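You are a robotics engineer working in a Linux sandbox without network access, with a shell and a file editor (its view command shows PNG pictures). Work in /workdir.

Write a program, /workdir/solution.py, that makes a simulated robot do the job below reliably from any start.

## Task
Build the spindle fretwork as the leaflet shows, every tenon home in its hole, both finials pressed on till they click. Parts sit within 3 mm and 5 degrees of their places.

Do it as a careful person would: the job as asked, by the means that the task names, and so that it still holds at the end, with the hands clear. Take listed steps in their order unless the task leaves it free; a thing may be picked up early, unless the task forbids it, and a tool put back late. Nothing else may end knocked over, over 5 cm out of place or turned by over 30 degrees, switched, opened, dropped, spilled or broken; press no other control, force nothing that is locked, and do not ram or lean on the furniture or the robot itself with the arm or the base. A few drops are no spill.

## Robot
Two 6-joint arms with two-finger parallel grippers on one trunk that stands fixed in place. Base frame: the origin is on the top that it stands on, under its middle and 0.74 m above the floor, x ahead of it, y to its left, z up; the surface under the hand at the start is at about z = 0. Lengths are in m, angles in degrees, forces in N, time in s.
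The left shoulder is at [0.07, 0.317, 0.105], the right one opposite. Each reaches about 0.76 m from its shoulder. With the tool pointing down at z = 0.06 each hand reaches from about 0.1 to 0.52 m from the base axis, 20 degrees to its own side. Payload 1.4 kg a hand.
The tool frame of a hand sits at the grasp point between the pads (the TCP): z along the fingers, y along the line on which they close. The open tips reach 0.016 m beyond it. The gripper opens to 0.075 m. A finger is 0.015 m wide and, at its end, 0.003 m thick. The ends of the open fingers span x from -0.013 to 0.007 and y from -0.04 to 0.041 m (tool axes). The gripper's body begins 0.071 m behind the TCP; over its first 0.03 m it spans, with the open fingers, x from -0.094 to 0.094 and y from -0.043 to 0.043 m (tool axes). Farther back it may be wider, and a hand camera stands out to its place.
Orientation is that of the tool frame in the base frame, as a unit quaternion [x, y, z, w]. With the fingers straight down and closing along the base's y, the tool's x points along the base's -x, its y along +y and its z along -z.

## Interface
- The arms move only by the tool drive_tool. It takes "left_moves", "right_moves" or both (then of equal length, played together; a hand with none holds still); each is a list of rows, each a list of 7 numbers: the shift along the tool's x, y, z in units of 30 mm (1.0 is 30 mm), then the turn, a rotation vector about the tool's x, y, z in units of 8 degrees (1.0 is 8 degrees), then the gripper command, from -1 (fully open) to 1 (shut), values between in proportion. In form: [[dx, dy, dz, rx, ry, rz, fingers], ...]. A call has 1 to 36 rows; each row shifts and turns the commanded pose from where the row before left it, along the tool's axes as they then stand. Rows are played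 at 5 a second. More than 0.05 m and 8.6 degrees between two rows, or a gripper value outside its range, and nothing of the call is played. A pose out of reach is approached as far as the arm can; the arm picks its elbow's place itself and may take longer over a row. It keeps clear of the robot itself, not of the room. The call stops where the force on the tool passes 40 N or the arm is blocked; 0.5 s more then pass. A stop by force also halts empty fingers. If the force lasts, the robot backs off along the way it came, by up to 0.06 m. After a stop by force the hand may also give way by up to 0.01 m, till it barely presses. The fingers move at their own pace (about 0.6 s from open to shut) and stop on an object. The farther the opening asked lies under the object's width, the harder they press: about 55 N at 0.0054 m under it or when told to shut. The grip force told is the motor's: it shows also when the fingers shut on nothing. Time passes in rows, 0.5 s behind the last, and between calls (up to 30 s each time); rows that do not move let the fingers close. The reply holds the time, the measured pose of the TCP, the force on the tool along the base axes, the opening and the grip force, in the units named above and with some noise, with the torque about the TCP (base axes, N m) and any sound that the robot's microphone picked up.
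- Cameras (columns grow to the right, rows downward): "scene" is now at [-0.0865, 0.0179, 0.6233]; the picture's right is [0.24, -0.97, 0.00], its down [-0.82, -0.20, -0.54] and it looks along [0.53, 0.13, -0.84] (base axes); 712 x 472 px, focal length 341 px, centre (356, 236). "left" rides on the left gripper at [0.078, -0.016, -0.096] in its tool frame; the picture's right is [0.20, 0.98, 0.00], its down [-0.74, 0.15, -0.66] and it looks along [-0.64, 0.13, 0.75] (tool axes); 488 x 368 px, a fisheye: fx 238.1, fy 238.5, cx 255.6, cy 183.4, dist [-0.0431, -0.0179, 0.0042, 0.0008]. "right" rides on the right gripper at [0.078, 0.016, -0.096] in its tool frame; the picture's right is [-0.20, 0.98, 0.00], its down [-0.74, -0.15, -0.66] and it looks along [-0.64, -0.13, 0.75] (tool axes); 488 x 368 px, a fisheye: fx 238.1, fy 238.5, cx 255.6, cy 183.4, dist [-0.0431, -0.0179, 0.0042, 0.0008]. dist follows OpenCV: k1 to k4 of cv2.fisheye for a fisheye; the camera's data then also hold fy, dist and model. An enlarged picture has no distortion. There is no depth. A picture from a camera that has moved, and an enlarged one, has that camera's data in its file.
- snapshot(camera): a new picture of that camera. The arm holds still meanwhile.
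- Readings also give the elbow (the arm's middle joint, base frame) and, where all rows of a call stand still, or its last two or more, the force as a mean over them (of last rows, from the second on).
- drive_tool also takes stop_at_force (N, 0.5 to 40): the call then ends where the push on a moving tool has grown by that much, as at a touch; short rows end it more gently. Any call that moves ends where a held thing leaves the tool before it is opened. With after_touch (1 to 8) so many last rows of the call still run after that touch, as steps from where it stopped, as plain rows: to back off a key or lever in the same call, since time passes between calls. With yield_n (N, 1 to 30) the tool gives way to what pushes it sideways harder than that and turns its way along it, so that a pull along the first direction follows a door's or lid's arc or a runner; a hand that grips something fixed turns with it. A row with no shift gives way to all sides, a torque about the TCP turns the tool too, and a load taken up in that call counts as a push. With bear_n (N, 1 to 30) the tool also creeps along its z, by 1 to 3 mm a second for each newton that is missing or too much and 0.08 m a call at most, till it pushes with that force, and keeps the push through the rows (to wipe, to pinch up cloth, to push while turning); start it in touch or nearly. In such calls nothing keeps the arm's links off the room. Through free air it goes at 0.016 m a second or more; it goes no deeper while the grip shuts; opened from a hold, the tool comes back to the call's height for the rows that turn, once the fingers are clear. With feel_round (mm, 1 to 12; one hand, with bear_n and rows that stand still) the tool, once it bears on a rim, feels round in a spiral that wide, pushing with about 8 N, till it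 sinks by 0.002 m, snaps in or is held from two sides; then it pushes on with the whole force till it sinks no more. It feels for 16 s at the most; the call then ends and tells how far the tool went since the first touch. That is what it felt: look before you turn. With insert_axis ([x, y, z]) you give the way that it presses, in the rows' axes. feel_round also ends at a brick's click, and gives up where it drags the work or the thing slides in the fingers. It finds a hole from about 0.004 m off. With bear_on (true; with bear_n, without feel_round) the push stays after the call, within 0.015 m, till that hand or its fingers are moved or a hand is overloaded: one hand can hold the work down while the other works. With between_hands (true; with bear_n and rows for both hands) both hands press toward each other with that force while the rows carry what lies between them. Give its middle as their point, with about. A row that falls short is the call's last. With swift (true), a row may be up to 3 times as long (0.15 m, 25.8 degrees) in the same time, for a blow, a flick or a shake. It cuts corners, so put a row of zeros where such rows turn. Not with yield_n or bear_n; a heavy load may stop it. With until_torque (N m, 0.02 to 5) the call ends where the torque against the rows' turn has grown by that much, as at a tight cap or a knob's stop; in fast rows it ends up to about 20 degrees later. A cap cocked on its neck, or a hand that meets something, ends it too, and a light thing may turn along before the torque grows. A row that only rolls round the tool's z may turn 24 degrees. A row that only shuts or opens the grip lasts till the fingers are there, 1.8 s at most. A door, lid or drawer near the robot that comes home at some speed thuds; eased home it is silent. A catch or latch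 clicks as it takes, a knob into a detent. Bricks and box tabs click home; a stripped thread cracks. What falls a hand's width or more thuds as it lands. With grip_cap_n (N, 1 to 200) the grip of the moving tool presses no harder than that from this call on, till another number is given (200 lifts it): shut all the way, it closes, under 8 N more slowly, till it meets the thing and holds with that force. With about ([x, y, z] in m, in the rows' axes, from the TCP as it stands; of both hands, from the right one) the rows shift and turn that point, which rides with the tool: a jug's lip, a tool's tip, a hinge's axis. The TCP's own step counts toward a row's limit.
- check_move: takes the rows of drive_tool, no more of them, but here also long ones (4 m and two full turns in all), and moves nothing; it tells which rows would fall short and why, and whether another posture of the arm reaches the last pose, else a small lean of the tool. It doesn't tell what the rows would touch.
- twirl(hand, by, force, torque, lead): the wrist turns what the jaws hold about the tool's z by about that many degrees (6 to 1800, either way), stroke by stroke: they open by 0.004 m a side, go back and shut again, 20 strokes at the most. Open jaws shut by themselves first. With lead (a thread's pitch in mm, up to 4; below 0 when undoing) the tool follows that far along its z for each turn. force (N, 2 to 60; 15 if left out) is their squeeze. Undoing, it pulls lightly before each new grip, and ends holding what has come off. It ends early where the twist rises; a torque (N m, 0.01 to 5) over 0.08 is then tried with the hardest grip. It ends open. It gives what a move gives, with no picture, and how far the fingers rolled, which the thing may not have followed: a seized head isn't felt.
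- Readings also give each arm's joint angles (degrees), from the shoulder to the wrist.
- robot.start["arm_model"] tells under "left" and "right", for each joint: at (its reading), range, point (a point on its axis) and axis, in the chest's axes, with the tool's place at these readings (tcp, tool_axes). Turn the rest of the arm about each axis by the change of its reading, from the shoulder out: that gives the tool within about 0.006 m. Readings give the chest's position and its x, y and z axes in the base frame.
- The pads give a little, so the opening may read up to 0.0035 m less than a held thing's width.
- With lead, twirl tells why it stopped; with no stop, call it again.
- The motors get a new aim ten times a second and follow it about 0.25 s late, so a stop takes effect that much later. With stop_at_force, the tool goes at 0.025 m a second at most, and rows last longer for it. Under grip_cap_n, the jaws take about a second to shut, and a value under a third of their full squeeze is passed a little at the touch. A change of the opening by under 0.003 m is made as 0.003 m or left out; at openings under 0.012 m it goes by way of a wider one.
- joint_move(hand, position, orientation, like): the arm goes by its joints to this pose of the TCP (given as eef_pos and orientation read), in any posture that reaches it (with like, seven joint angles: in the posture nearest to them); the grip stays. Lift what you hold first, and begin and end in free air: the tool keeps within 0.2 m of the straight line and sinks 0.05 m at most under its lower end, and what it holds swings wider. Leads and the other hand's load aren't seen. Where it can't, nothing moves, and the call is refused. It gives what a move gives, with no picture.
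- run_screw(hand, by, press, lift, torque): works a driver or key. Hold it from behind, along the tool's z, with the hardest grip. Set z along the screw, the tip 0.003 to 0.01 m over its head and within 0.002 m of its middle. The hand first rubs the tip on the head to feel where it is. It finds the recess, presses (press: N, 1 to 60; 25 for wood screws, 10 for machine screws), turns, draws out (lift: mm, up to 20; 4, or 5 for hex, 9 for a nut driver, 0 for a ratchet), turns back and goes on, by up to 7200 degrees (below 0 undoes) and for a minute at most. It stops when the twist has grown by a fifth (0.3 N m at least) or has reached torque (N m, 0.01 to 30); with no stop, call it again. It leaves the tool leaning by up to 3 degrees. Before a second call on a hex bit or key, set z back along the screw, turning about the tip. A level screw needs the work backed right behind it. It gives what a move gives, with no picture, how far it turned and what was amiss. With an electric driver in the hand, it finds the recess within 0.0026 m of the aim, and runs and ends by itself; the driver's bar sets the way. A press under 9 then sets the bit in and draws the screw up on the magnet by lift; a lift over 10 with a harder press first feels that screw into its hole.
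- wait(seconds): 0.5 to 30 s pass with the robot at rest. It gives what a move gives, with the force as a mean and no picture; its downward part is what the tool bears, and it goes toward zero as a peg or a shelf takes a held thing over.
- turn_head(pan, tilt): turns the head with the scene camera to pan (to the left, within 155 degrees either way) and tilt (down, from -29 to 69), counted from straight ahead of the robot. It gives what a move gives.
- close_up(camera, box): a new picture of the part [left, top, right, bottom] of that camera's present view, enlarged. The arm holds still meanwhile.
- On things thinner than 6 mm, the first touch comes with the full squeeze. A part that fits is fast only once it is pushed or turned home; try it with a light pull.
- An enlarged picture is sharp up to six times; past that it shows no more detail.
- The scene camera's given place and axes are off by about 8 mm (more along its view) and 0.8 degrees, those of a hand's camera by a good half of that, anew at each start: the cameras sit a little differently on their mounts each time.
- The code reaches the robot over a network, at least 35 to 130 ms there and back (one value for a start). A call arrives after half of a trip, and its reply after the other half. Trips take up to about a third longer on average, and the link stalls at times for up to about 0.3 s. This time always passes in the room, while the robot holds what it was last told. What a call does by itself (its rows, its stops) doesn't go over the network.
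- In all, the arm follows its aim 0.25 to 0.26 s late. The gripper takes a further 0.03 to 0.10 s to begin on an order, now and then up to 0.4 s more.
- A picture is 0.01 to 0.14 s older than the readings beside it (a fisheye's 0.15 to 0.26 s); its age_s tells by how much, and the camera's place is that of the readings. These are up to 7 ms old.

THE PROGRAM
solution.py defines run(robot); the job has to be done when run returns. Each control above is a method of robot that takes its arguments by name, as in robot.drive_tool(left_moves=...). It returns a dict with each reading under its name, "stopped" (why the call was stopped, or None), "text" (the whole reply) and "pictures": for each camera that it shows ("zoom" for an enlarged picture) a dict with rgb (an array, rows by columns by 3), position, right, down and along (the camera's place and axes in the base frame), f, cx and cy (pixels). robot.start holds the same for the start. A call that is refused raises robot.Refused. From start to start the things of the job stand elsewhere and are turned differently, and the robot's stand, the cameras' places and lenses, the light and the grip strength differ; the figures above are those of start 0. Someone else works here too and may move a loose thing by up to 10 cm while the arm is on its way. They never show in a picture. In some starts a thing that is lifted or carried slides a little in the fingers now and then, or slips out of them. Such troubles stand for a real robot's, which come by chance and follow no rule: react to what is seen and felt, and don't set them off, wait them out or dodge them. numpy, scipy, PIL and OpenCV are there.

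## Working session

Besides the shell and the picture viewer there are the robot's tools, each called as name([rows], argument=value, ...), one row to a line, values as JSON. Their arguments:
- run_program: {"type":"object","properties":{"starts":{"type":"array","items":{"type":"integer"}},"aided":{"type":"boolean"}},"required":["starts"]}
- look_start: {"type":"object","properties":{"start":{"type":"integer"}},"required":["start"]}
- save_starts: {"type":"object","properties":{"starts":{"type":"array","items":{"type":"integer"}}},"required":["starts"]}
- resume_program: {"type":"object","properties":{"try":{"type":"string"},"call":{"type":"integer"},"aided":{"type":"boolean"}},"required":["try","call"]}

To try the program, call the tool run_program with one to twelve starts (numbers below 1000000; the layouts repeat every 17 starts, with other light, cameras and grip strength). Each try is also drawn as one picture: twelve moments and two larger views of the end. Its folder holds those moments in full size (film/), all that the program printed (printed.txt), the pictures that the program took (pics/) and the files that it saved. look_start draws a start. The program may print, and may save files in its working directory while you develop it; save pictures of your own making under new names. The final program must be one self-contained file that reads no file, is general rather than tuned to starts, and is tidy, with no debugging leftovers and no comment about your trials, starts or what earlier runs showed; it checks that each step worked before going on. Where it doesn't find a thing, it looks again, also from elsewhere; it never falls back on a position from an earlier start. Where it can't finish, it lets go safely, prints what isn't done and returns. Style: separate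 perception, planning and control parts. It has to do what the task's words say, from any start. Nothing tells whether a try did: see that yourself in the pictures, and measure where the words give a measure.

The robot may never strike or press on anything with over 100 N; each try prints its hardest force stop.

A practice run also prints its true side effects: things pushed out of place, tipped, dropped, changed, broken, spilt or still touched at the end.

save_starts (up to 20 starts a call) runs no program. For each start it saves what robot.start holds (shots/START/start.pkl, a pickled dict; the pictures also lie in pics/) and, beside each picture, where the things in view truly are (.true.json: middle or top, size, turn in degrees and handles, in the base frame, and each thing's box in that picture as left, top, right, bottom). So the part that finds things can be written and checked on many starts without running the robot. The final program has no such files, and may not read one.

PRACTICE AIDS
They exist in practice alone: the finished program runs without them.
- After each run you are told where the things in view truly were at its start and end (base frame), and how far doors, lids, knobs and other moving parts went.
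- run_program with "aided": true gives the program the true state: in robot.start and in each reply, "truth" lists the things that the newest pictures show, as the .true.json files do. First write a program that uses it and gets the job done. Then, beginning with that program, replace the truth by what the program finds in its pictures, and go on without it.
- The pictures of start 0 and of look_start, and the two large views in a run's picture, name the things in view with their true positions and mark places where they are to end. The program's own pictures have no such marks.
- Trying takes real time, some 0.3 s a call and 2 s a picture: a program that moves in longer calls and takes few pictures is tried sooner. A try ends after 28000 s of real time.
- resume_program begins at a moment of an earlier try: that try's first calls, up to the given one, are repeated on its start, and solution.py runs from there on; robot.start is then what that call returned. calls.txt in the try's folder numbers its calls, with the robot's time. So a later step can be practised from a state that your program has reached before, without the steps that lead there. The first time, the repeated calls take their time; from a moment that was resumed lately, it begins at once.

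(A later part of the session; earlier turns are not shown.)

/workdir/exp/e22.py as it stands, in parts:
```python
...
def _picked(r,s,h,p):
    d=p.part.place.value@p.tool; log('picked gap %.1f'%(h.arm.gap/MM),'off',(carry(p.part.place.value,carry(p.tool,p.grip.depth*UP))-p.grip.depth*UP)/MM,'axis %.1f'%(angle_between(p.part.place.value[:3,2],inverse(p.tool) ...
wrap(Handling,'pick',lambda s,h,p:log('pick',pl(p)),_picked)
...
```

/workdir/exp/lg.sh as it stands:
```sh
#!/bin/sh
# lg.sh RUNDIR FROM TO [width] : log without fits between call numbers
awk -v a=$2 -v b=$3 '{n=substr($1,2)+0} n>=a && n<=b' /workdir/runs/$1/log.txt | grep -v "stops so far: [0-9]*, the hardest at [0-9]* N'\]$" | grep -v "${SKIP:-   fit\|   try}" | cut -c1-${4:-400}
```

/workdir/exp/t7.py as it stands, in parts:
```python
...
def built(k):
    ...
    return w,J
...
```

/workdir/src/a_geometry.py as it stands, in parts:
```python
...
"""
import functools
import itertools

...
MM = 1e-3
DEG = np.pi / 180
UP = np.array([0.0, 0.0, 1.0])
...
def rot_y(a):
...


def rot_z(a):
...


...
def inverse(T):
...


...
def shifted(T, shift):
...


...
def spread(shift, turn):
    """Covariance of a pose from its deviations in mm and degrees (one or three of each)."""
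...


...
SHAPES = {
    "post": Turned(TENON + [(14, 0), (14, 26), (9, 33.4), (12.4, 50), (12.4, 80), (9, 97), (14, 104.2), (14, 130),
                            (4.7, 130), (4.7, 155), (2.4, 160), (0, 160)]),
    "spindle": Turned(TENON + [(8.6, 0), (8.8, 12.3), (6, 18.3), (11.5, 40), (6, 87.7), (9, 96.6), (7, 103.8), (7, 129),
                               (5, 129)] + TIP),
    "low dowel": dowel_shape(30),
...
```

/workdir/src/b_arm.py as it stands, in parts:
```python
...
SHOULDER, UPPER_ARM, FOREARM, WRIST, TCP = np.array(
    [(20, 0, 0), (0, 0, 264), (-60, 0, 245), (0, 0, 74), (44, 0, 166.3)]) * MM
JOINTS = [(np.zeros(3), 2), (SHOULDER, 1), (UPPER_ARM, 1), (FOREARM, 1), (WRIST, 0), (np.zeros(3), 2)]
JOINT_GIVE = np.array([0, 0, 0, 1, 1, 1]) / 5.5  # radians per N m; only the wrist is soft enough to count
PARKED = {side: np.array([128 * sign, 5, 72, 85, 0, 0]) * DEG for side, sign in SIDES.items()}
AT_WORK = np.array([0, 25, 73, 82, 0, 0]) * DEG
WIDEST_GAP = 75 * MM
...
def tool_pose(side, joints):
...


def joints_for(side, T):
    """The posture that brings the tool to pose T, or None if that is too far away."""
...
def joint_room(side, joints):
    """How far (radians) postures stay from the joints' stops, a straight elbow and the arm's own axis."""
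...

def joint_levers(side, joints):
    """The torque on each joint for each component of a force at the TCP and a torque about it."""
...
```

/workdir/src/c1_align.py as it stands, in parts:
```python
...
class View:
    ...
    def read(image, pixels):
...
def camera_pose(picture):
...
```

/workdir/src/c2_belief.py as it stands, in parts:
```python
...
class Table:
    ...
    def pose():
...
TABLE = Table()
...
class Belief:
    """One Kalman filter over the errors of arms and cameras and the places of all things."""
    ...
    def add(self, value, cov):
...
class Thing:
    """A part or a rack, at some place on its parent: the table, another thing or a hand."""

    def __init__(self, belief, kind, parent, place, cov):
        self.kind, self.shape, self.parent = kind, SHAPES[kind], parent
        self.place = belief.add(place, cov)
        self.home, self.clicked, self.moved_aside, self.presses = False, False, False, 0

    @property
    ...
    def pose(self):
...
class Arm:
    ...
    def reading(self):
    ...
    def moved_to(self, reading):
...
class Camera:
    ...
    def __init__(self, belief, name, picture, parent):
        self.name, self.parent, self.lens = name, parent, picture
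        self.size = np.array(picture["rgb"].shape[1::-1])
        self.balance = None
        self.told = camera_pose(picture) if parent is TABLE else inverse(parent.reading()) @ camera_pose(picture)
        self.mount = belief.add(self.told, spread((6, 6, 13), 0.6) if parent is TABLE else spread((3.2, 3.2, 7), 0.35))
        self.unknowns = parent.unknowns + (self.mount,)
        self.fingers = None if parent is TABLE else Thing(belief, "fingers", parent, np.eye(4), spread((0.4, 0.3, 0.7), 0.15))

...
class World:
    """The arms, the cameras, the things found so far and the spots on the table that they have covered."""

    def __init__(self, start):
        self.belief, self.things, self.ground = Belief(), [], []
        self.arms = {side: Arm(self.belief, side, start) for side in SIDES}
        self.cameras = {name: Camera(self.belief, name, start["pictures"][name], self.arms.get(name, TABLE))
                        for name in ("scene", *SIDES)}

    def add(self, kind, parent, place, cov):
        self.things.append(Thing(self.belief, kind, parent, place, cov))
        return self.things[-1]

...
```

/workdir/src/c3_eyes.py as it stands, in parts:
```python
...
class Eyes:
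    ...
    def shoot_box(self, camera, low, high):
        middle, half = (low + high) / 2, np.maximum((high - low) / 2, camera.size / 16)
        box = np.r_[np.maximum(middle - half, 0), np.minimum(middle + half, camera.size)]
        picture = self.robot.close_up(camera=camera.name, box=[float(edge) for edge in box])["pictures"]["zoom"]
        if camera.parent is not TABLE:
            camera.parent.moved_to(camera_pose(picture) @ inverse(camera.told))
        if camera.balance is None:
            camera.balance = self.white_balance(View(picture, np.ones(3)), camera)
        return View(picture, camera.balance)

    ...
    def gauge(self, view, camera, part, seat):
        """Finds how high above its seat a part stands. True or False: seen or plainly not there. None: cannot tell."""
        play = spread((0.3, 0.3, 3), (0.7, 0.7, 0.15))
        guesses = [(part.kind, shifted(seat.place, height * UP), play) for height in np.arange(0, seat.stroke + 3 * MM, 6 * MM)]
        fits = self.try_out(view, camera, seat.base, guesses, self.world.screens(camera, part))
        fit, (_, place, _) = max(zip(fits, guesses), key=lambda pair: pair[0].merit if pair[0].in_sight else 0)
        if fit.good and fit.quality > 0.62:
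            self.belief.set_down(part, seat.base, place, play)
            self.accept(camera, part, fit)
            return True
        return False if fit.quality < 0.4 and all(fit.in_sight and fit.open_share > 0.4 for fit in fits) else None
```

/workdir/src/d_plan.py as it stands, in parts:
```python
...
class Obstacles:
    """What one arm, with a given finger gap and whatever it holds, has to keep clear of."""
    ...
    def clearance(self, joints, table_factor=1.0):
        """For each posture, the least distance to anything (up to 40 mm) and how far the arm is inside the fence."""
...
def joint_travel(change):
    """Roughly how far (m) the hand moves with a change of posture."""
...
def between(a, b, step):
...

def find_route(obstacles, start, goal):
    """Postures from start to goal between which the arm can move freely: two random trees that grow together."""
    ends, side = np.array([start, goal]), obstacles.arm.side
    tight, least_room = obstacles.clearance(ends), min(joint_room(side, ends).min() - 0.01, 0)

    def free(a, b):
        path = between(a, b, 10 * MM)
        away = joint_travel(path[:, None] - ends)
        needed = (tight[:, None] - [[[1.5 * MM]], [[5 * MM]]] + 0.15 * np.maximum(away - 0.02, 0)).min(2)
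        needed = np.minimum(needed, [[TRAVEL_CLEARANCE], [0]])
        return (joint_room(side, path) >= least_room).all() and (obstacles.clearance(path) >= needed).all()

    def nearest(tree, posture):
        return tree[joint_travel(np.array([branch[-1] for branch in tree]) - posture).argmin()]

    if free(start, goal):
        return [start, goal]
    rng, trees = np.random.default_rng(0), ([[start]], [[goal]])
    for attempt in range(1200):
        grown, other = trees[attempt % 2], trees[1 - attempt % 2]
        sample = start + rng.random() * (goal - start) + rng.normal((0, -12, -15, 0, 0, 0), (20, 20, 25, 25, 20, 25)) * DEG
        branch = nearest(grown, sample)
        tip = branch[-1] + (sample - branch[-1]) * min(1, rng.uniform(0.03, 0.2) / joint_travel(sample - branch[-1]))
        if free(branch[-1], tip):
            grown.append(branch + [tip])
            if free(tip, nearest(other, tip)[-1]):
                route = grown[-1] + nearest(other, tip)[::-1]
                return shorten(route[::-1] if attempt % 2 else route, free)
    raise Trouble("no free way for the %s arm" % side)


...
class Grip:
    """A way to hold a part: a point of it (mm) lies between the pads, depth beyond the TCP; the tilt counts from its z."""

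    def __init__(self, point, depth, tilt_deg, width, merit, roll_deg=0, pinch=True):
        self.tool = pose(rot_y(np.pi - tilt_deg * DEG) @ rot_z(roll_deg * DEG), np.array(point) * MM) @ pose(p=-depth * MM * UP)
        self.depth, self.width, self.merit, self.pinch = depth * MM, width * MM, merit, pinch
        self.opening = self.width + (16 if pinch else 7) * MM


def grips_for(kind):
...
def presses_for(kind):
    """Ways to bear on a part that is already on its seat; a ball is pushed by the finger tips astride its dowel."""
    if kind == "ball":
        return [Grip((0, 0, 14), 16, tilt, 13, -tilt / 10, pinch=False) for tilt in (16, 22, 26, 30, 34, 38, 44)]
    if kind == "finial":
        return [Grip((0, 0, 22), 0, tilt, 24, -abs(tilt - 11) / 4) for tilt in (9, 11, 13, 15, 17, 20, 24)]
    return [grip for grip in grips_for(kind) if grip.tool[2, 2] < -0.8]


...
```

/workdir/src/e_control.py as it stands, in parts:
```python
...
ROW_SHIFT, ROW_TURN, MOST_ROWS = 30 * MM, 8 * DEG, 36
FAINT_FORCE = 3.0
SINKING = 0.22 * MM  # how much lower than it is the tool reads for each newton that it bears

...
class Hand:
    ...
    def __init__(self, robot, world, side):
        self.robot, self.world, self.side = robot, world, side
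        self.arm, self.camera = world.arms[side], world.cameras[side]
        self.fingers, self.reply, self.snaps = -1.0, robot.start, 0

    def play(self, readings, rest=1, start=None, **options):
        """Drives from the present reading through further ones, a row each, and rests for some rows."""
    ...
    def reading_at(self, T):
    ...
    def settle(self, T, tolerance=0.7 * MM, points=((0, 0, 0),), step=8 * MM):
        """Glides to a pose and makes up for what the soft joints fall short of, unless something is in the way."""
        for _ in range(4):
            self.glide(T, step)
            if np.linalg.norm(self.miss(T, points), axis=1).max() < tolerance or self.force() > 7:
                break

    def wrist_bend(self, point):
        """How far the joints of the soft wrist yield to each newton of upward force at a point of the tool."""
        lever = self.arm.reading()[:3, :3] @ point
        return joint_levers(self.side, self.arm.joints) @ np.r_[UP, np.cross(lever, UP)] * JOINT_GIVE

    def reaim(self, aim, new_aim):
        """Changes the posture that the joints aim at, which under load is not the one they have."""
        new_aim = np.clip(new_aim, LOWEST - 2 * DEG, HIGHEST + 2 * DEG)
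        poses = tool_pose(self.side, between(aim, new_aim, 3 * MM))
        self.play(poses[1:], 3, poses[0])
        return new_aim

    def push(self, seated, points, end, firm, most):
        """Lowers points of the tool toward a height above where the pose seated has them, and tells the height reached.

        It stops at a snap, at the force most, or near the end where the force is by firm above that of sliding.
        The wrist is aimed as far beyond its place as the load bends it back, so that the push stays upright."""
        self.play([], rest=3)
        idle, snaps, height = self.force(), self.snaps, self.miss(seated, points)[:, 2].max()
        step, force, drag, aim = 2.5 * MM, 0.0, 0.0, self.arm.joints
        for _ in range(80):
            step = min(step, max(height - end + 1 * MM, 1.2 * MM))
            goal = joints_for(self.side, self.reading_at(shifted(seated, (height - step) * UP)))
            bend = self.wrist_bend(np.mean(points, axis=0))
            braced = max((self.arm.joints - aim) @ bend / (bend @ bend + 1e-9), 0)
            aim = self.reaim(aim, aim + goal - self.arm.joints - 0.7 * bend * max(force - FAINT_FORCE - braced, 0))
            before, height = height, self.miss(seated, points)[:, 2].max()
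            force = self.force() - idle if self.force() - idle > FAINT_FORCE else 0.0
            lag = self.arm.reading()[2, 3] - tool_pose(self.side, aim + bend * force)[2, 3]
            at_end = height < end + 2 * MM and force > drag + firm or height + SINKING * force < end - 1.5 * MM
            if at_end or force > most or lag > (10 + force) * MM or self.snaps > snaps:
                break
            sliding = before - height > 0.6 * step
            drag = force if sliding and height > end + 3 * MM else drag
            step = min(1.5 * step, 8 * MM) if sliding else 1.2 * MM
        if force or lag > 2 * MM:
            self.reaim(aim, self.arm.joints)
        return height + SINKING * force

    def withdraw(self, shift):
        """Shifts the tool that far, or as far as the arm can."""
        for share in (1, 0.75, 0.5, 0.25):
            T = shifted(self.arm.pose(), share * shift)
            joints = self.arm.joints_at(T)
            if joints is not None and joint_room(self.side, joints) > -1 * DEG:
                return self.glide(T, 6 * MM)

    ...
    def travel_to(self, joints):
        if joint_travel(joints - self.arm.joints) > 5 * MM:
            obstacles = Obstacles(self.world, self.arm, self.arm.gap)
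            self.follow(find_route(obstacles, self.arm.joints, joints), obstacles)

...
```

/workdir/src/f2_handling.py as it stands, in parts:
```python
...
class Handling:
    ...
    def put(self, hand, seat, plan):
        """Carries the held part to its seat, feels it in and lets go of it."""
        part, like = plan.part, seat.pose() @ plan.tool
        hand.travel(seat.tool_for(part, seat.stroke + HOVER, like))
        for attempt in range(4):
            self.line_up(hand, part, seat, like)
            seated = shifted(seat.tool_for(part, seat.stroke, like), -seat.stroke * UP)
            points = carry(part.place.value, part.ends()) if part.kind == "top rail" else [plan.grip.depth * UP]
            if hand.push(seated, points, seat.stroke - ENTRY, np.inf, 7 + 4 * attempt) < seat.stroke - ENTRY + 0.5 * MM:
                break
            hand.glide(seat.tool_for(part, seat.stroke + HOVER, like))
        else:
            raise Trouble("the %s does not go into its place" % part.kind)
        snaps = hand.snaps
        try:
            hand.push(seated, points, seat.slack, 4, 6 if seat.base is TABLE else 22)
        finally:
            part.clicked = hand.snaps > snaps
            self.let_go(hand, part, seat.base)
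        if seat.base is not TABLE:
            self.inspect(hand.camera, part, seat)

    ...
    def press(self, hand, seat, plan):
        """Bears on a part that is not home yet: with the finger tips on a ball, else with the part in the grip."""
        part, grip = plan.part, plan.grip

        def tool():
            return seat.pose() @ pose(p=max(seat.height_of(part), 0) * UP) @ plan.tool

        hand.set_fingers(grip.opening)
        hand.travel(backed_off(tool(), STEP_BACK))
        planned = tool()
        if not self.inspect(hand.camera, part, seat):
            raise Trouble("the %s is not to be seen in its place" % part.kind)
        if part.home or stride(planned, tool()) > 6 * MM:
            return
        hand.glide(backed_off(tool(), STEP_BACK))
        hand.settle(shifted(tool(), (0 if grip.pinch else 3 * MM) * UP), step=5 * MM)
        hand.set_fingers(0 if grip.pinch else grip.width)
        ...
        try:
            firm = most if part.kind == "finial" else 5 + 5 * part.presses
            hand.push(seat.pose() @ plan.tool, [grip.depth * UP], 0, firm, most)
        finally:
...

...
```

```bash
cd /workdir/exp; head -22 t7.py; cat > r1.py <<'E'
from t7 import *
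import time
np.set_printoptions(precision=1,suppress=True,linewidth=200)
for k,q in ((4,[68.7, 44.7, 56.2, -4.4, 3.2, 3.8]),(9,[53.6, 28.4, 44.7, 56.6, -3.2, 0.9])):
    w,J=built(k); a=w.arms['right']; a.joints=np.array(q)*DEG
    o=Obstacles(w,a,a.gap); print(k,o.clearance(np.array([a.joints,PARKED['right']]))/MM)
    path=between(a.joints,PARKED['right'],.04); print((o.clearance(path)/MM).round())
    for j1 in range(-130,81,15):
        p=PARKED['right'].copy(); p[0]=j1*DEG; print(j1,o.clearance(p)[:,0]/MM,end='; ')
    t=time.process_time()
    try: print('\n',np.array(find_route(o,a.joints,PARKED['right']))/DEG)
    except Trouble as e: print('\n',e)
    print(time.process_time()-t)
E
OMP_NUM_THREADS=1 python3 r1.py
```

```text
# offline: finial feasibility tables
from truthworld import *
import time,os
np.set_printoptions(precision=0,suppress=True,linewidth=200)
def tilt_of(g): return round((180-np.degrees(np.arctan2(g.tool[0,2],g.tool[2,2]))+180)%360-180)
class R: pass
TILTS=(20,30,40,48,55,62,70,80,90,100,110,120,135,-135,-120,-110,-100,-90,-80,-70,-60,-45,-30)
def built(k):
    w,start=make_world(k); r=R(); r.start=start; J=Job(r); J.world=J.survey.world=w
    for t in w.all_on(TABLE): w.ground+=list(t.outline()[:,:2])
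    for kind,hole in STEPS[:-2]:
        seat=J.seat_for(kind,hole); parts=J.survey.free_parts(kind)
        if not parts: w.add(kind,seat.base,seat.place,spread(1,1)); continue
        w.belief.set_down(parts[0],seat.base,seat.place,spread(1,1))
    return w,J
if __name__=='__main__':
  for k in map(int,sys.argv[1:]):
    w,J=built(k); rail=w.all_of('bottom rail')[0]
    print('layout',k,'rail',rail.middle()/MM,'yaw %.0f'%(np.arctan2(*rail.pose()[1::-1,0])/DEG))
    print(' '*32+''.join('%5d'%t for t in TILTS))
    grips=[Grip((0,0,7),6.5,t,24,0) for t in TILTS]
    f=lambda p:'%5.0f'%p.merit if p else '    .'
4 [[ 24.9  40. ]
 [163.9  23.3]]
[[  25.  -17.  -20.   16.   40.   40.   40.   40.   40.   40.   40.   40.   40.   40.   40.   40.   40.   40.   40.   40.   40.   40.   40.   40.   40.   40.   40.   40.   40.   40.   40.   40.
    40.   40.   40.   40.   40.   40.   40.   40.   40.   40.   40.]
 [ 164.  172.  130.   93.   59.   22.  -13.  -45.  -72.  -95. -113. -127. -136. -155. -197. -237. -273. -305. -307. -301. -291. -282. -274. -267. -259. -251. -243. -235. -227. -218. -210. -201.
  -192. -183. -170. -146. -122.  -97.  -73.  -49.  -24.   -0.   23.]]
-130 [40.  23.3]; -115 [ 40.  -24.8]; -100 [ 40.  -80.7]; -85 [  40.  -121.7]; -70 [  40.  -121.7]; -55 [  40.  -121.7]; -40 [  40.  -121.7]; -25 [  40.  -121.7]; -10 [  40.  -102.1]; 5 [ 40.  -73.2]; 20 [40.  10.7]; 35 [40.  87.7]; 50 [ 40.  108.4]; 65 [ 40.  108.4]; 80 [ -3.5 104.4]; 
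 no free way for the right arm
4.368764506000001
9 [[ 40.   40. ]
 [123.6  23.3]]
[[  40.   40.   40.   40.   40.   40.   40.   40.   40.   40.   40.   40.   40.   40.   40.   40.   40.   40.   40.   40.   40.   40.   40.   40.   40.   40.   40.   40.   40.   40.   40.   40.
    40.   40.   40.   40.   40.   40.]
 [ 124.  123.  120.   96.   64.   35.    1.  -38.  -77. -114. -149. -182. -205. -214. -209. -205. -200. -196. -191. -186. -182. -177. -172. -167. -164. -161. -158. -155. -152. -140. -129. -108.
   -86.  -64.  -42.  -20.    2.   23.]]
-130 [40.  23.3]; -115 [ 40.  -24.8]; -100 [ 40.  -80.7]; -85 [  40.  -121.7]; -70 [  40.  -121.7]; -55 [  40.  -121.7]; -40 [  40.  -121.7]; -25 [  40.  -121.7]; -10 [  40.  -121.7]; 5 [ 40.  -98.7]; 20 [ 40.  -15.6]; 35 [40.  63.6]; 50 [ 40.  108.4]; 65 [ 40.  108.4]; 80 [-3.5 92.4]; 
 no free way for the right arm
3.6253098359999996
```

```bash
cd /workdir; for s in 3 4 15; do echo == $s; grep "judge" runs/023_start$s/log.txt | grep -v "ball\|finial" | sed 's/home.*TRUE//' | awk '{printf "%s;", $0} END {print ""}' | sed 's/  */ /g; s/judge //g' | cut -c1-1500; done; grep "^#43[0-9]\|^#44[0-5]\|^#50[3-5]" runs/023_start15/log.txt | grep "fit s" | cut -c1-80 | tail -34;  sh exp/lg.sh 023_start3 518 612 900 | head -12; sh exp/lg.sh 023_start15 502 502 1500 | cut -c690-
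```

```text
== 3
#70 left post True h -0.4 [249. 118. 95.] tilt 0;#101 left post True h -0.1 [259. 418. 95.] tilt 0;#135 left spindle True h -1.0 [252. 218. 86.] tilt 0;#162 left spindle True h -1.1 [256. 318. 86.] tilt 0;#195 left low dowel True h -0.2 [250. 169. 86.] tilt 0;#232 left low dowel True h 0.3 [259. 371. 86.] tilt 0;#264 left high dowel True h -1.0 [253. 271. 86.] tilt 0;#434 scene post True h -0.2 [254. 120. 95.] tilt 0;#434 scene post True h -0.1 [258. 420. 95.] tilt 0;#434 scene spindle True h -0.3 [255. 220. 86.] tilt 0;#434 scene spindle True h 0.1 [257. 320. 86.] tilt 0;#434 scene low dowel True h 0.7 [255. 170. 86.] tilt 0;#434 scene low dowel True h 1.3 [258. 370. 86.] tilt 0;#434 scene high dowel True h 0.5 [257. 267. 86.] tilt 2;#593 scene top rail None h 2.0 [257. 271. 176.] tilt 5;#594 left top rail None h 2.0 [257. 271. 176.] tilt 5;#596 scene top rail None h 2.0 [257. 271. 176.] tilt 5;#597 left top rail None h 2.0 [257. 271. 176.] tilt 5;#612 scene post True h -0.0 [255. 120. 95.] tilt 1;#612 scene post True h -0.3 [258. 420. 95.] tilt 1;#612 scene spindle True h -0.7 [255. 219. 86.] tilt 0;#612 scene spindle True h -0.4 [257. 320. 86.] tilt 0;#612 scene low dowel True h -0.9 [255. 169. 86.] tilt 0;#612 scene low dowel True h 1.6 [258. 370. 86.] tilt 0;#612 scene high dowel True h 0.6 [256. 265. 87.] tilt 4;#612 scene top rail None h 2.0 [259. 271. 176.] tilt 7;#615 scene top rail None h 2.0 [258. 268. 176.] tilt 7;#616 left top rail True h 17.4 [258. 268. 176.] ti
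== 4
#65 left post True h -0.7 [304. 42. 95.] tilt 0;#96 left post True h 0.7 [318. 342. 95.] tilt 0;#138 left spindle True h -0.9 [308. 142. 86.] tilt 0;#172 left spindle True h -1.5 [313. 242. 86.] tilt 0;#209 left low dowel True h -0.4 [305. 93. 86.] tilt 1;#244 left low dowel True h -0.2 [317. 291. 86.] tilt 0;#276 left high dowel True h -0.3 [312. 192. 86.] tilt 0;#526 scene top rail True h 0.9 [312. 192. 163.] tilt 0;
== 15
#70 left post True h -0.6 [279. 42. 95.] tilt 0;#99 left post True h 0.5 [283. 342. 95.] tilt 0;#131 left spindle True h -0.9 [280. 142. 86.] tilt 0;#162 left spindle True h -0.9 [281. 242. 86.] tilt 0;#207 left low dowel True h -0.6 [277. 95. 86.] tilt 3;#241 left low dowel True h -0.4 [282. 292. 86.] tilt 0;#269 left high dowel True h -0.2 [281. 192. 86.] tilt 0;#505 scene top rail True h 1.0 [280. 193. 163.] tilt 0;#540 scene post True h -0.3 [279. 42. 95.] tilt 0;#540 scene post True h 0.2 [282. 343. 95.] tilt 0;#540 scene spindle True h -1.2 [280. 142. 86.] tilt 0;#540 scene spindle True h -0.7 [281. 242. 86.] tilt 0;#540 scene low dowel True h -0.1 [279. 93. 86.] tilt 0;#540 scene low dowel True h 0.1 [281. 293. 86.] tilt 1;#540 scene high dowel True h -0.5 [280. 192. 86.] tilt 0;#540 scene top rail True h 1.1 [280. 193. 163.] tilt 0;#603 scene post True h -0.5 [279. 42. 95.] tilt 0;#603 scene post True h 0.1 [282. 343. 95.] tilt 0;#603 scene spindle True h -1.4 [280. 142. 86.] tilt 0;#603 scene spindle True h -0.6 [281. 242. 86.] tilt 0;#603 scene low dowel True h -0.2 [279. 93. 86.] tilt 0;#603 scene low dowel True h 0.2 [281. 293. 86.] tilt 1;#603 scene high dowel True h -0.3 [280. 192. 86.] tilt 0;#603 scene top rail True h 1.0 [280. 193. 163.] tilt 0;#613 scene post True h -0.5 [279. 42. 95.] tilt 0;#613 scene post True h 0.2 [282. 343.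 95.] tilt 0;#613 scene spindle True h -1.2 [280. 142. 86.] tilt 0;#613 scene spindle True h -0.6 [281. 242. 86.] tilt 0;#613 scene
#438    fit s bottom rail q0.97 n165 s6 d1.0/0.2 
#438    fit s low dowel q0.96 n80 s13 d1.6/0.8 
#438    fit s spindle q0.93 n107 s3 d0.5/0.3 
#438    fit s high dowel q0.91 n73 s1 d0.2/0.1 
#438    fit s low dowel q0.96 n65 s0 d0.2/0.1 
#438    fit s post q0.91 n110 s0 d0.1/0.1 
#438    fit s post q0.86 n123 s3 d0.5/0.2 
#438    fit s spindle q0.91 n111 s3 d0.3/0.2 
#438    fit s top rail q0.93 n252 s3 d2.0/0.2 
#443    fit s bottom rail q0.97 n164 s7 d0.7/0.3 
#443    fit s low dowel q0.95 n71 s1 d0.2/0.1 
#443    fit s spindle q0.92 n104 s1 d0.2/0.1 
#443    fit s high dowel q0.90 n71 s0 d0.2/0.1 
#443    fit s low dowel q0.97 n64 s0 d0.1/0.0 
#443    fit s post q0.92 n108 s0 d0.2/0.1 
#443    fit s post q0.88 n118 s1 d0.3/0.1 
#443    fit s spindle q0.91 n108 s2 d0.2/0.2 
#443    fit s top rail q0.93 n253 s0 d0.2/0.1 
#505    fit s bottom rail q0.96 n120 s5 d0.7/0.2 
#505    fit s high dowel q0.87 n56 s0 d0.1/0.0 
#505    fit s ball q0.98 n38 s0 d0.1/0.3 
#505    fit s spindle q0.93 n80 s3 d0.6/0.1 
#518   over seat [-150.    -0.5   33.4  150.    -0.1   33.4] lean 0.2 doubt 0.9
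#528   push end 26.0 firm inf most 7 -> 23.7 | 33.1:-0N(0,0;0) 31.6:-1N(0,-0;0) 29.2:-1N(0,-0;0) 28.5:-1N(0,0;0) 27.3:-1N(1,-0;0) 26.2:-1N(-0,0;0) 24.6:-2N(-0,0;0) 23.7:-0N(-1,-1;0)
#590   push end 0.0 firm 4 most 22 -> 4.1 | 20.5:-0N(-1,0;0) 18.4:-1N(0,-0;0) 17.5:-1N(1,-0;0) 16.8:-1N(-0,1;0) 14.6:-0N(-0,-0;0) 13.8:1N(-0,1;0) 15.0:2N(-1,2;1) 14.7:-1N(-1,1;0) 14.0:1N(-1,1;0) 12.8:3N(0,1;0) 11.1:4N(-0,1;0) 10.1:4N(0,-0;0) 8.6:4N(0,0;0) 7.1:4N(-0,0;1) 4.1:3N(-0,1;0) 2.9:7N(0,-1;0) 2.6:9N(-0,-4;1) 3.1:8N(-1,-8;3) 3.3:4N(-1,-9;3) 3.3:-0N(-0,-9;2) 3.8:1N(0,-3;1) 3.3:1N(0,-2;0) 2.7:2N(1,-0;0) 2.5:7N(-0,0;0) 2.4:5N(-1,-2;0) 2.4:10N(-0,-2;1) 3.2:10N(-2,-7;3) 3.3:5N(-2,-9;3) 3.4:4N(-2,-8;3) 3.4:3N(-2,-7;2) 3.2:3N(1,-4;1) 2.7:5N(-0,-2;1) 3.0:3N(0,-3;1) 2.4:6N(-1,-3;1) 2.6:9N(0,-2;1) 2.6:10N(-1,-6;2) 3.2:5N(-3,-8;3) 3.3:5N(-2,-7;2) 3.4:-1N(-3,-7;2) 3.3:-0N(-0,-4;1) 3.1:3N(1,-1;1) 2.8:5N(0,-2;1) 2.1:8N(-0,-3;1) 2.6:8N(-1,-4;1) 2.6:11N(-1,-5;2) 3.4:7N(-3,-9;3) 3.7:1N(-4,-11;3) 4.0:-2N(-1,-4;1) 3.5:-2N(0,-3;1) 3.2:-1N(0,-2;1) 2.6:5N(0,0;0) 2.3:2N(0,-2;0) 2.1:8N(-0,-2;0) 2.1:13N(-1
#593   judge scene top rail None h 2.0 home False clicked False TRUE [257. 271. 176.] tilt 5
#594   judge left top rail None h 2.0 home False clicked False TRUE [257. 271. 176.] tilt 5
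#594 == advance top rail 4 t=1020
#594 press left top rail tilt20 w40 merit -3.4 at [261.5 280.  164.3]
#596   judge scene top rail None h 2.0 home False clicked False TRUE [257. 271. 176.] tilt 5
#597   judge left top rail None h 2.0 home False clicked False TRUE [257. 271. 176.] tilt 5
#597 TROUBLE in press the top rail is not to be seen in its place
#597 == recover
#611 == review
;2) 6.9:1N(-3,3;2) 6.8:-2N(-3,2;1) 6.0:-1N(-2,2;0) 5.1:-1N(-1,2;0) 4.7:2N(-1,0;0) 3.5:2N(-1,0;0) 2.5:2N(0,0;0) 1.4:0N(-0,0;0) 0.3:2N(1,0;0) 0.4:6N(-0,-0;0) 1.6:-2N(1,1;1)
```

```bash
cd /workdir; for s in 022_start0 022_start4 023_start3 023_start4 023_start9 023_start15; do grep -v "   fit\|   try" runs/$s/log.txt | awk -v s=$s '/ put /{p=$0} /push end 0.0/{q=$0} /judge/{ if (p ~ /post|spindle|dowel/ && q ~ /1[0-9]N.*1[0-9]N.*1[0-9]N/) {print s, substr(p,1,50); print substr(q,index(q,"|"),600); print $0}; p=""; q=""}'; done | cut -c1-620
```

```text
022_start0 #172 put left low dowel tilt16 w10 merit -0.8 at [
| 11.8:4N(-0,-0;0) 11.9:8N(-0,-0;0) 11.4:8N(0,1;0) 11.2:11N(-0,0;0) 10.1:11N(-0,0;0) 8.2:11N(-1,0;0) 5.0:12N(-1,0;0) 1.7:11N(0,1;0) -1.1:11N(0,0;0) -1.3:12N(-1,-0;0) -1.6:15N(-0,0;1) -2.2:18N(0,-0;0) -0.9:4N(1,-1;1)
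#199   judge left low dowel True h 0.2 home True clicked False TRUE [312. 113.  86.] tilt 0
022_start0 #209 put left low dowel tilt16 w10 merit -0.9 at [
| 12.8:7N(-1,0;0) 12.6:8N(-1,-1;0) 12.0:10N(-1,-0;0) 10.2:10N(-1,1;0) 8.3:10N(-1,-1;0) 5.9:9N(-0,-1;0) 2.1:10N(-0,1;0) -0.9:13N(-0,1;0) -1.1:15N(-1,1;0) -0.1:2N(0,1;0)
#240   judge left low dowel True h 0.3 home True clicked False TRUE [310. 313.  86.] tilt 0
022_start4 #175 put left low dowel tilt16 w10 merit -0.9 at [
| 12.3:7N(-1,0;0) 12.1:8N(1,1;0) 11.9:11N(0,0;0) 11.7:12N(-0,1;0) 11.4:15N(-0,1;0) 10.9:16N(0,1;0) 9.8:16N(-0,1;0) 8.4:16N(-0,0;0) 5.6:16N(-0,0;0) 1.7:16N(1,1;0) -1.0:16N(-0,-0;0) -1.6:18N(0,0;0) -2.1:21N(0,-0;0) -0.6:0N(1,-1;0)
#206   judge left low dowel True h 0.3 home True clicked False TRUE [306.  92.  86.] tilt 0
023_start4 #182 put left low dowel tilt16 w10 merit -0.9 at [
| 12.3:5N(-0,-0;0) 12.0:4N(-0,-0;0) 11.8:9N(-1,0;0) 11.6:9N(-0,0;0) 11.3:11N(0,1;0) 10.8:16N(-0,0;0) 10.0:16N(1,1;0) 8.4:16N(-0,1;0) 5.6:16N(-0,1;0) 1.7:16N(0,1;0) -1.0:16N(-0,1;0) -1.9:16N(-1,0;0) -2.2:21N(-0,1;0) -0.8:4N(0,-0;1)
#209   judge left low dowel True h -0.4 home True clicked False TRUE [305.  93.  86.] tilt 1
023_start9 #183 put left low dowel tilt16 w10 merit -0.8 at [
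| 11.8:9N(-1,-0;0) 11.7:6N(0,-0;0) 11.6:10N(-0,-1;0) 10.6:15N(-1,0;0) 9.6:15N(-0,0;0) 8.7:14N(-0,-0;0) 6.2:15N(-1,0;0) 4.2:16N(-0,-0;0) 0.1:15N(-0,0;0) -1.5:15N(-1,-0;0) -1.9:16N(-0,0;0) -2.3:19N(-0,0;0) -2.9:20N(-0,0;0) -1.7:4N(1,0;0)
#232   judge left low dowel True h -0.2 home True clicked False TRUE [345. 210.  86.] tilt 0
023_start15 #171 put left low dowel tilt16 w10 merit -0.9 at [
| 12.2:3N(-0,-1;0) 12.0:6N(-0,0;0) 11.7:6N(0,1;0) 11.4:11N(-0,0;0) 10.8:15N(0,1;0) 10.7:16N(-1,1;0) 10.4:18N(-2,3;0) 9.3:18N(-1,2;1) 7.3:19N(-1,2;1) 4.4:20N(-2,3;1) 0.9:20N(-2,4;1) -2.7:20N(-4,5;2) -3.4:21N(-3,5;1) -5.4:22N(-5,6;2) -6.8:24N(-4,6;2) -2.0:12N(-3,3;0)
#207   judge left low dowel True h -0.6 home True clicked False TRUE [277.  95.  86.] tilt 3
023_start15 #215 put left low dowel tilt16 w10 merit -0.9 at [
| 12.6:12N(-1,0;1) 12.3:10N(-1,0;0) 11.3:11N(0,0;0) 8.9:12N(0,1;0) 5.5:12N(-1,1;0) 1.9:12N(-1,0;0) -0.3:12N(-1,0;0) -0.8:15N(-1,0;0) -2.4:20N(-1,1;0) -0.6:11N(0,0;1)
#241   judge left low dowel True h -0.4 home True clicked False TRUE [282. 292.  86.] tilt 0
```

```bash
cd /workdir/exp; cat > r2.py <<'E'
from t7 import *
np.set_printoptions(precision=1,suppress=True,linewidth=200)
w,J=built(9); a=w.arms['right']
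o=Obstacles(w,a,.075); o.fence.sides=None
res=[]
for q2 in range(-70,21,10):
  for q3 in range(40,150,10):
    for q4 in range(0,90,14):
        Q=np.array([[j,q2,q3,q4,0,0] for j in range(-130,81,15)])*DEG
        r=joint_room('right',Q).min()
        if r<2*DEG: continue
        c=o.clearance(Q).min(1)/MM; res.append((min(c[0]-10,c[1]),q2,q3,q4,c,r/DEG,tool_pose('right',Q[9])[:3,3]/MM))
for r in sorted(res,key=lambda r:-r[0])[:12]: print(r)
print(tool_pose('right',PARKED['right'])[:3,3])
E
OMP_NUM_THREADS=1 python3 r2.py
```

```text
(np.float64(30.0), -40, 90, 56, array([40. , 31.7]), np.float64(3.022658479221049), array([ 277.5, -281. ,  402.2]))
(np.float64(30.0), -40, 100, 70, array([40. , 60.2]), np.float64(8.355897240425138), array([ 247.6, -283.6,  293.5]))
(np.float64(30.0), -40, 100, 84, array([40. , 46.6]), np.float64(3.999999999999993), array([ 197.6, -288. ,  261.4]))
(np.float64(30.0), -30, 80, 84, array([40. , 52.9]), np.float64(3.999999999999993), array([ 238.7, -284.4,  338.5]))
(np.float64(30.0), -30, 90, 84, array([40., 51.]), np.float64(3.999999999999993), array([ 235.2, -284.7,  287.8]))
(np.float64(27.14430794575479), -30, 80, 70, array([38.9, 27.1]), np.float64(11.802790738746971), array([ 282.4, -280.5,  378.8]))
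(np.float64(22.829630814562467), -30, 100, 84, array([40. , 22.8]), np.float64(3.999999999999993), array([ 222.9, -285.8,  238.5]))
(np.float64(21.082051281882844), -40, 100, 56, array([35.2, 21.1]), np.float64(11.170114278301819), array([ 288.3, -280. ,  336.8]))
(np.float64(20.749099553611845), -40, 110, 70, array([40. , 20.7]), np.float64(13.628900563662661), array([ 240.1, -284.2,  235. ]))
(np.float64(19.14326660619297), -50, 110, 42, array([29.1, 24.3]), np.float64(3.5303978845244446), array([ 285. , -280.3,  356.2]))
(np.float64(18.789747657254352), -40, 110, 56, array([28.8, 22.3]), np.float64(17.152870167932534), array([ 287.7, -280.1,  270.6]))
(np.float64(17.373080960998454), -30, 90, 70, array([27.4, 23.4]), np.float64(18.0), array([ 285.1, -280.3,  319.9]))
[-0.1 -0.5  0.2]
```

```bash
cd /workdir; cp -r src src_v2; python3 - <<'E'
import re
def sub(path, old, new, count=1):
    s=open(path).read()
    assert s.count(old)>=1, (path, old[:60])
    assert count!=1 or s.count(old)==1, (path, 'many', old[:60])
    open(path,'w').write(s.replace(old,new))
A='src/a_geometry.py'; B='src/b_arm.py'; C2='src/c2_belief.py'; C3='src/c3_eyes.py'; D='src/d_plan.py'; E='src/e_control.py'
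sub(A,"import functools\n","import copy\nimport functools\n")
sub(B,"JOINT_GIVE = np.array([0, 0, 0, 1, 1, 1]) / 5.5  # radians per N m; only the wrist is soft enough to count",
      "JOINT_STIFFNESS = np.array([300, 300, 300, 5.5, 5.5, 5.5])  # N m per radian")
sub(B,"AT_WORK = np","TUCKED = np.array([0, -36, 92, 76, 0, 0]) * DEG\nAT_WORK = np")
sub(C3,"""        if camera.parent is not TABLE:
            camera.parent.moved_to(camera_pose(picture) @ inverse(camera.told))
""","")
sub(C2,"""        self.told = camera_pose(picture) if parent is TABLE else inverse(parent.reading()) @ camera_pose(picture)
        self.mount = belief.add(self.told,""","""        self.told = camera_pose(picture) if parent is TABLE else inverse(parent.reading()) @ camera_pose(picture)
        self.mount = belief.add(self.told,""")
# things and ghosts
sub(C2,'''    def __init__(self, belief, kind, parent, place, cov):
        self.kind, self.shape, self.parent = kind, SHAPES[kind], parent
        self.place = belief.add(place, cov)
        self.home, self.clicked, self.moved_aside, self.presses = False, False, False, 0
''','''    def __init__(self, kind, parent, place):
        self.kind, self.shape, self.parent, self.place = kind, SHAPES[kind], parent, place
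        self.home, self.clicked, self.moved_aside, self.presses, self.balks = False, False, False, 0, 0
''')
sub(C2,'''Thing(belief, "fingers", parent, np.eye(4), spread((0.4, 0.3, 0.7), 0.15))''','''Thing("fingers", parent, belief.add(np.eye(4), spread((0.4, 0.3, 0.7), 0.15)))''')
sub(C2,"self.things.append(Thing(self.belief, kind, parent, place, cov))","self.things.append(Thing(kind, parent, self.belief.add(place, cov)))")
sub(C2,'''    """The arms, the cameras, the things found so far and the spots on the table that they have covered."""''',
       '''    """The arms, the cameras, the things found so far, the spots that they have covered and the plans that failed."""''')
sub(C2,"self.belief, self.things, self.ground = Belief(), [], []","self.belief, self.things, self.ground, self.failures = Belief(), [], [], []")
sub(C3,"play = spread((0.3, 0.3, 3), (0.7, 0.7, 0.15))","play = spread((0.3, 0.3, 3), (1.2, 1.2, 0.15))")
# routes
sub(D,'''    rng, trees = np.random.default_rng(0), ([[start]], [[goal]])
    for attempt in range(1200):
        grown, other = trees[attempt % 2], trees[1 - attempt % 2]
        sample = start + rng.random() * (goal - start) + rng.normal((0, -12, -15, 0, 0, 0), (20, 20, 25, 25, 20, 25)) * DEG
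        branch = nearest(grown, sample)
        tip = branch[-1] + (sample - branch[-1]) * min(1, rng.uniform(0.03, 0.2) / joint_travel(sample - branch[-1]))
''','''    trees = [[start]], [[goal]]
    for attempt in range(3000):
        grown, other = trees[attempt % 2], trees[1 - attempt % 2]
        sample = start + rng.random() * (goal - start) + rng.normal((0, -12, -15, 0, 0, 0), (20, 20, 25, 25, 20, 25)) * DEG
        if attempt > 100 and rng.random() < 0.3:
            sample[1:] = TUCKED[1:] + rng.normal(0, 3, 5) * DEG
        branch = nearest(grown, sample)
        tip = branch[-1] + (sample - branch[-1]) * min(1, rng.uniform(0.03, 0.2) / joint_travel(sample - branch[-1]))
''')
sub(D,"def find_route(obstacles, start, goal):","def find_route(obstacles, start, goal, rng):")
sub(E,"find_route(obstacles, self.arm.joints, joints)","find_route(obstacles, self.arm.joints, joints, self.rng)")
sub(E,"self.fingers, self.reply, self.snaps = -1.0, robot.start, 0","self.fingers, self.reply, self.snaps, self.rng = -1.0, robot.start, 0, np.random.default_rng(0)")
# grips
sub(D,'''    """A way to hold a part: a point of it (mm) lies between the pads, depth beyond the TCP; the tilt counts from its z."""

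    def __init__(self, point, depth, tilt_deg, width, merit, roll_deg=0, pinch=True):
        self.tool = pose(rot_y(np.pi - tilt_deg * DEG) @ rot_z(roll_deg * DEG), np.array(point) * MM) @ pose(p=-depth * MM * UP)
        self.depth, self.width, self.merit, self.pinch = depth * MM, width * MM, merit, pinch
        self.opening = self.width + (16 if pinch else 7) * MM
''','''    """A way to hold a part: a point of it (mm) lies between the pads, depth beyond the TCP; the tilt counts from its z."""

    def __init__(self, point, depth, tilt_deg, width, merit, roll_deg=0, pinch=True):
        self.contact = np.array([0 if pinch else 4, 0, depth]) * MM
        self.tool = pose(rot_y(np.pi - tilt_deg * DEG) @ rot_z(roll_deg * DEG), np.array(point) * MM) @ pose(p=-self.contact)
        self.tilt, self.width, self.merit, self.pinch = tilt_deg * DEG, width * MM, merit, pinch
        self.opening = self.width + (16 if pinch else 7) * MM
''')
sub(D,"return [Grip((0, 0, 14), 16, tilt, 13, -tilt / 10, pinch=False) for tilt in (16, 22, 26, 30, 34, 38, 44)]",
      "return [Grip((0, 0, 13), 16.5, tilt, 12.5, -tilt / 5, pinch=False) for tilt in (14, 18, 21, 24, 28, 32, 36, 40)]")
# control
sub(E,"FAINT_FORCE = 3.0\n","FAINT_FORCE, CLEAR_FORCE, FORCE_STEP = 3.0, 5.0, 2.5\n")
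sub(E,"if np.linalg.norm(self.miss(T, points), axis=1).max() < tolerance or","if np.linalg.norm(self.miss(T, points) * [1, 1, 0.5], axis=1).max() < tolerance or")
s=open(E).read()
a=s.index("    def wrist_bend"); b=s.index("    def reaim")
s=s[:a]+'''    def give(self, point):
        """How far each joint yields to a newton of upward force at a point of the tool."""
        lever = self.arm.reading()[:3, :3] @ point
        return joint_levers(self.side, self.arm.joints) @ np.r_[UP, np.cross(lever, UP)] / JOINT_STIFFNESS

'''+s[b:]
a=s.index("    def push"); b=s.index("    def withdraw")
s=s[:a]+'''    def push(self, seated, points, end, firm, most):
        """Lowers points of the tool toward a height above where the pose seated has them, and tells the height reached.

        It stops at a snap, at the force most, when it slips aside, or near the end once the force is by firm above that of
        sliding. To raise the force, the soft joints are aimed as far beyond their places as an upright load bends them back."""
        self.play([], rest=3)
        idle, snaps, height = self.force(), self.snaps, self.miss(seated, points)[:, 2].max()
        step, more, drag, aim, patience = 1.5 * MM, 0.0, 0.0, self.arm.joints, 4
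        for _ in range(50):
            goal = joints_for(self.side, self.reading_at(shifted(seated, (height - step) * UP)))
            give = self.give(np.mean(points, axis=0))
            aim = self.reaim(aim, aim + goal - self.arm.joints - give * min(more, 2.5 * DEG / np.linalg.norm(give)))
            miss, before = self.miss(seated, points), height
            height, aside = miss[:, 2].max(), np.linalg.norm(miss[:, :2], axis=1).max()
            force = self.force() - idle if self.force() - idle > FAINT_FORCE else 0.0
            lag = self.arm.reading()[2, 3] - tool_pose(self.side, aim + give * force)[2, 3]
            if force > most or lag > (10 + force) * MM or aside > 12 * MM or self.snaps > snaps:
                break
            if patience < 4 or height < end + 2 * MM and force > drag + firm or height + SINKING * force < end - 1.5 * MM:
                if aside < 1.3 * MM or not force or not patience:
                    break
                step, more, patience = 0.0, 0.0, patience - 1
            elif before - height > max(0.6 * step, 1 * MM):
                drag = force if height > end + 3 * MM else drag
                step, more = min(max(1.5 * step, 1.5 * MM), 8 * MM, max(height - end + 1 * MM, 1.5 * MM)), 0.0
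            else:
                step, more = (0.0, FORCE_STEP) if force > CLEAR_FORCE else (1.5 * MM, 0.0)
        if force or lag > 2 * MM:
            self.reaim(aim, self.arm.joints)
        return height + SINKING * force

'''+s[b:]
open(E,'w').write(s)
E
sed -i 's/\[plan.grip.depth \* UP\]/[plan.grip.contact]/; s/\[grip.depth \* UP\]/[grip.contact]/' src/f2_handling.py; sed -i 's/p.grip.depth\*UP/p.grip.contact/g' exp/e22.py; grep -n "depth" src/*.py | grep -v "def \|\"\"\"" | cut -c1-150
cd exp; sed -i "s/PARKED\['right'\]))\/DEG/PARKED['right'],np.random.default_rng(0)))\/DEG/" r1.py; OMP_NUM_THREADS=1 python3 r1.py | grep -v "^\[\[\|^ \[ *[0-9-]*\. \|^-130\|^  " | cut -c1-200
```

```text
src/c4_find.py:31:    depth = (shape.profile[:, 0] * np.sin(lean) - shape.profile[:, 1] * np.cos(lean)).max()
src/c4_find.py:32:    T = pose(R, (middle - R @ shape.middle) * [1, 1, 0] + depth * UP)
src/d_plan.py:126:        self.contact = np.array([0 if pinch else 4, 0, depth]) * MM
4 [[ 24.9  40. ]
 [163.9  23.3]]
 [[  68.7   44.7   56.2   -4.4    3.2    3.8]
 [  70.2   43.4   49.3   -3.2    5.2   -1.3]
 [  12.2  -28.3   81.7   71.1    2.5   -2.4]
 [ -99.7  -19.    68.2   78.3    4.5    4.6]
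 [-124.1    1.1   60.3   80.9    0.2    9.2]
2.665189284
9 [[ 40.   40. ]
 [123.6  23.3]]
 [[  53.6   28.4   44.7   56.6   -3.2    0.9]
 [   5.4  -29.3   81.4   74.8   -1.5    1.5]
 [ -99.3  -17.7   64.9   80.1    5.8    7.8]
 [-124.3    2.6   65.7   81.7    0.2    4.3]
1.5395291950000005
```

```bash
cd /workdir; cat runs/02[23]_*/log.txt | grep "   try" | grep "post:" | grep -v "NO$" | awk '{n=0; delete v; for(i=1;i<=NF;i++) if($i ~ /:[-0-9.]+$/){split($i,a,":"); v[++n]=a[2]+0}; b=-9;s=-9; for(i=1;i<=n;i++){ if(v[i]>b){s=b;b=v[i]} else if(v[i]>s) s=v[i]}; printf "%s %.2f/%.2f; ", $4, b, b-s}' | cut -c1-1500
```

```text
low 0.82/0.27; spindle 0.90/0.61; high 0.83/0.31; low 0.73/0.19; post 0.68/0.53; post 0.90/0.75; spindle 0.88/0.53; low 0.88/0.28; spindle 0.92/0.58; high 0.88/0.31; spindle 0.92/0.54; post 0.89/0.63; post 0.67/0.49; low 0.77/0.25; low 0.88/0.30; spindle 0.91/0.57; high 0.86/0.33; low 0.78/0.22; post 0.89/0.67; post 0.91/0.72; spindle 0.90/0.48; low 0.83/0.28; spindle 0.93/0.57; high 0.87/0.34; low 0.75/0.28; post 0.69/0.48; post 0.74/0.60; spindle 0.88/0.53; low 0.89/0.29; spindle 0.91/0.56; high 0.88/0.33; spindle 0.90/0.49; post 0.90/0.69; post 0.69/0.50; low 0.78/0.28; low 0.89/0.32; spindle 0.89/0.53; high 0.86/0.29; low 0.81/0.27; post 0.62/0.38; post 0.83/0.67; spindle 0.85/0.51; low 0.74/0.16; post 0.84/0.63; post 0.91/0.73; spindle 0.87/0.53; 
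```

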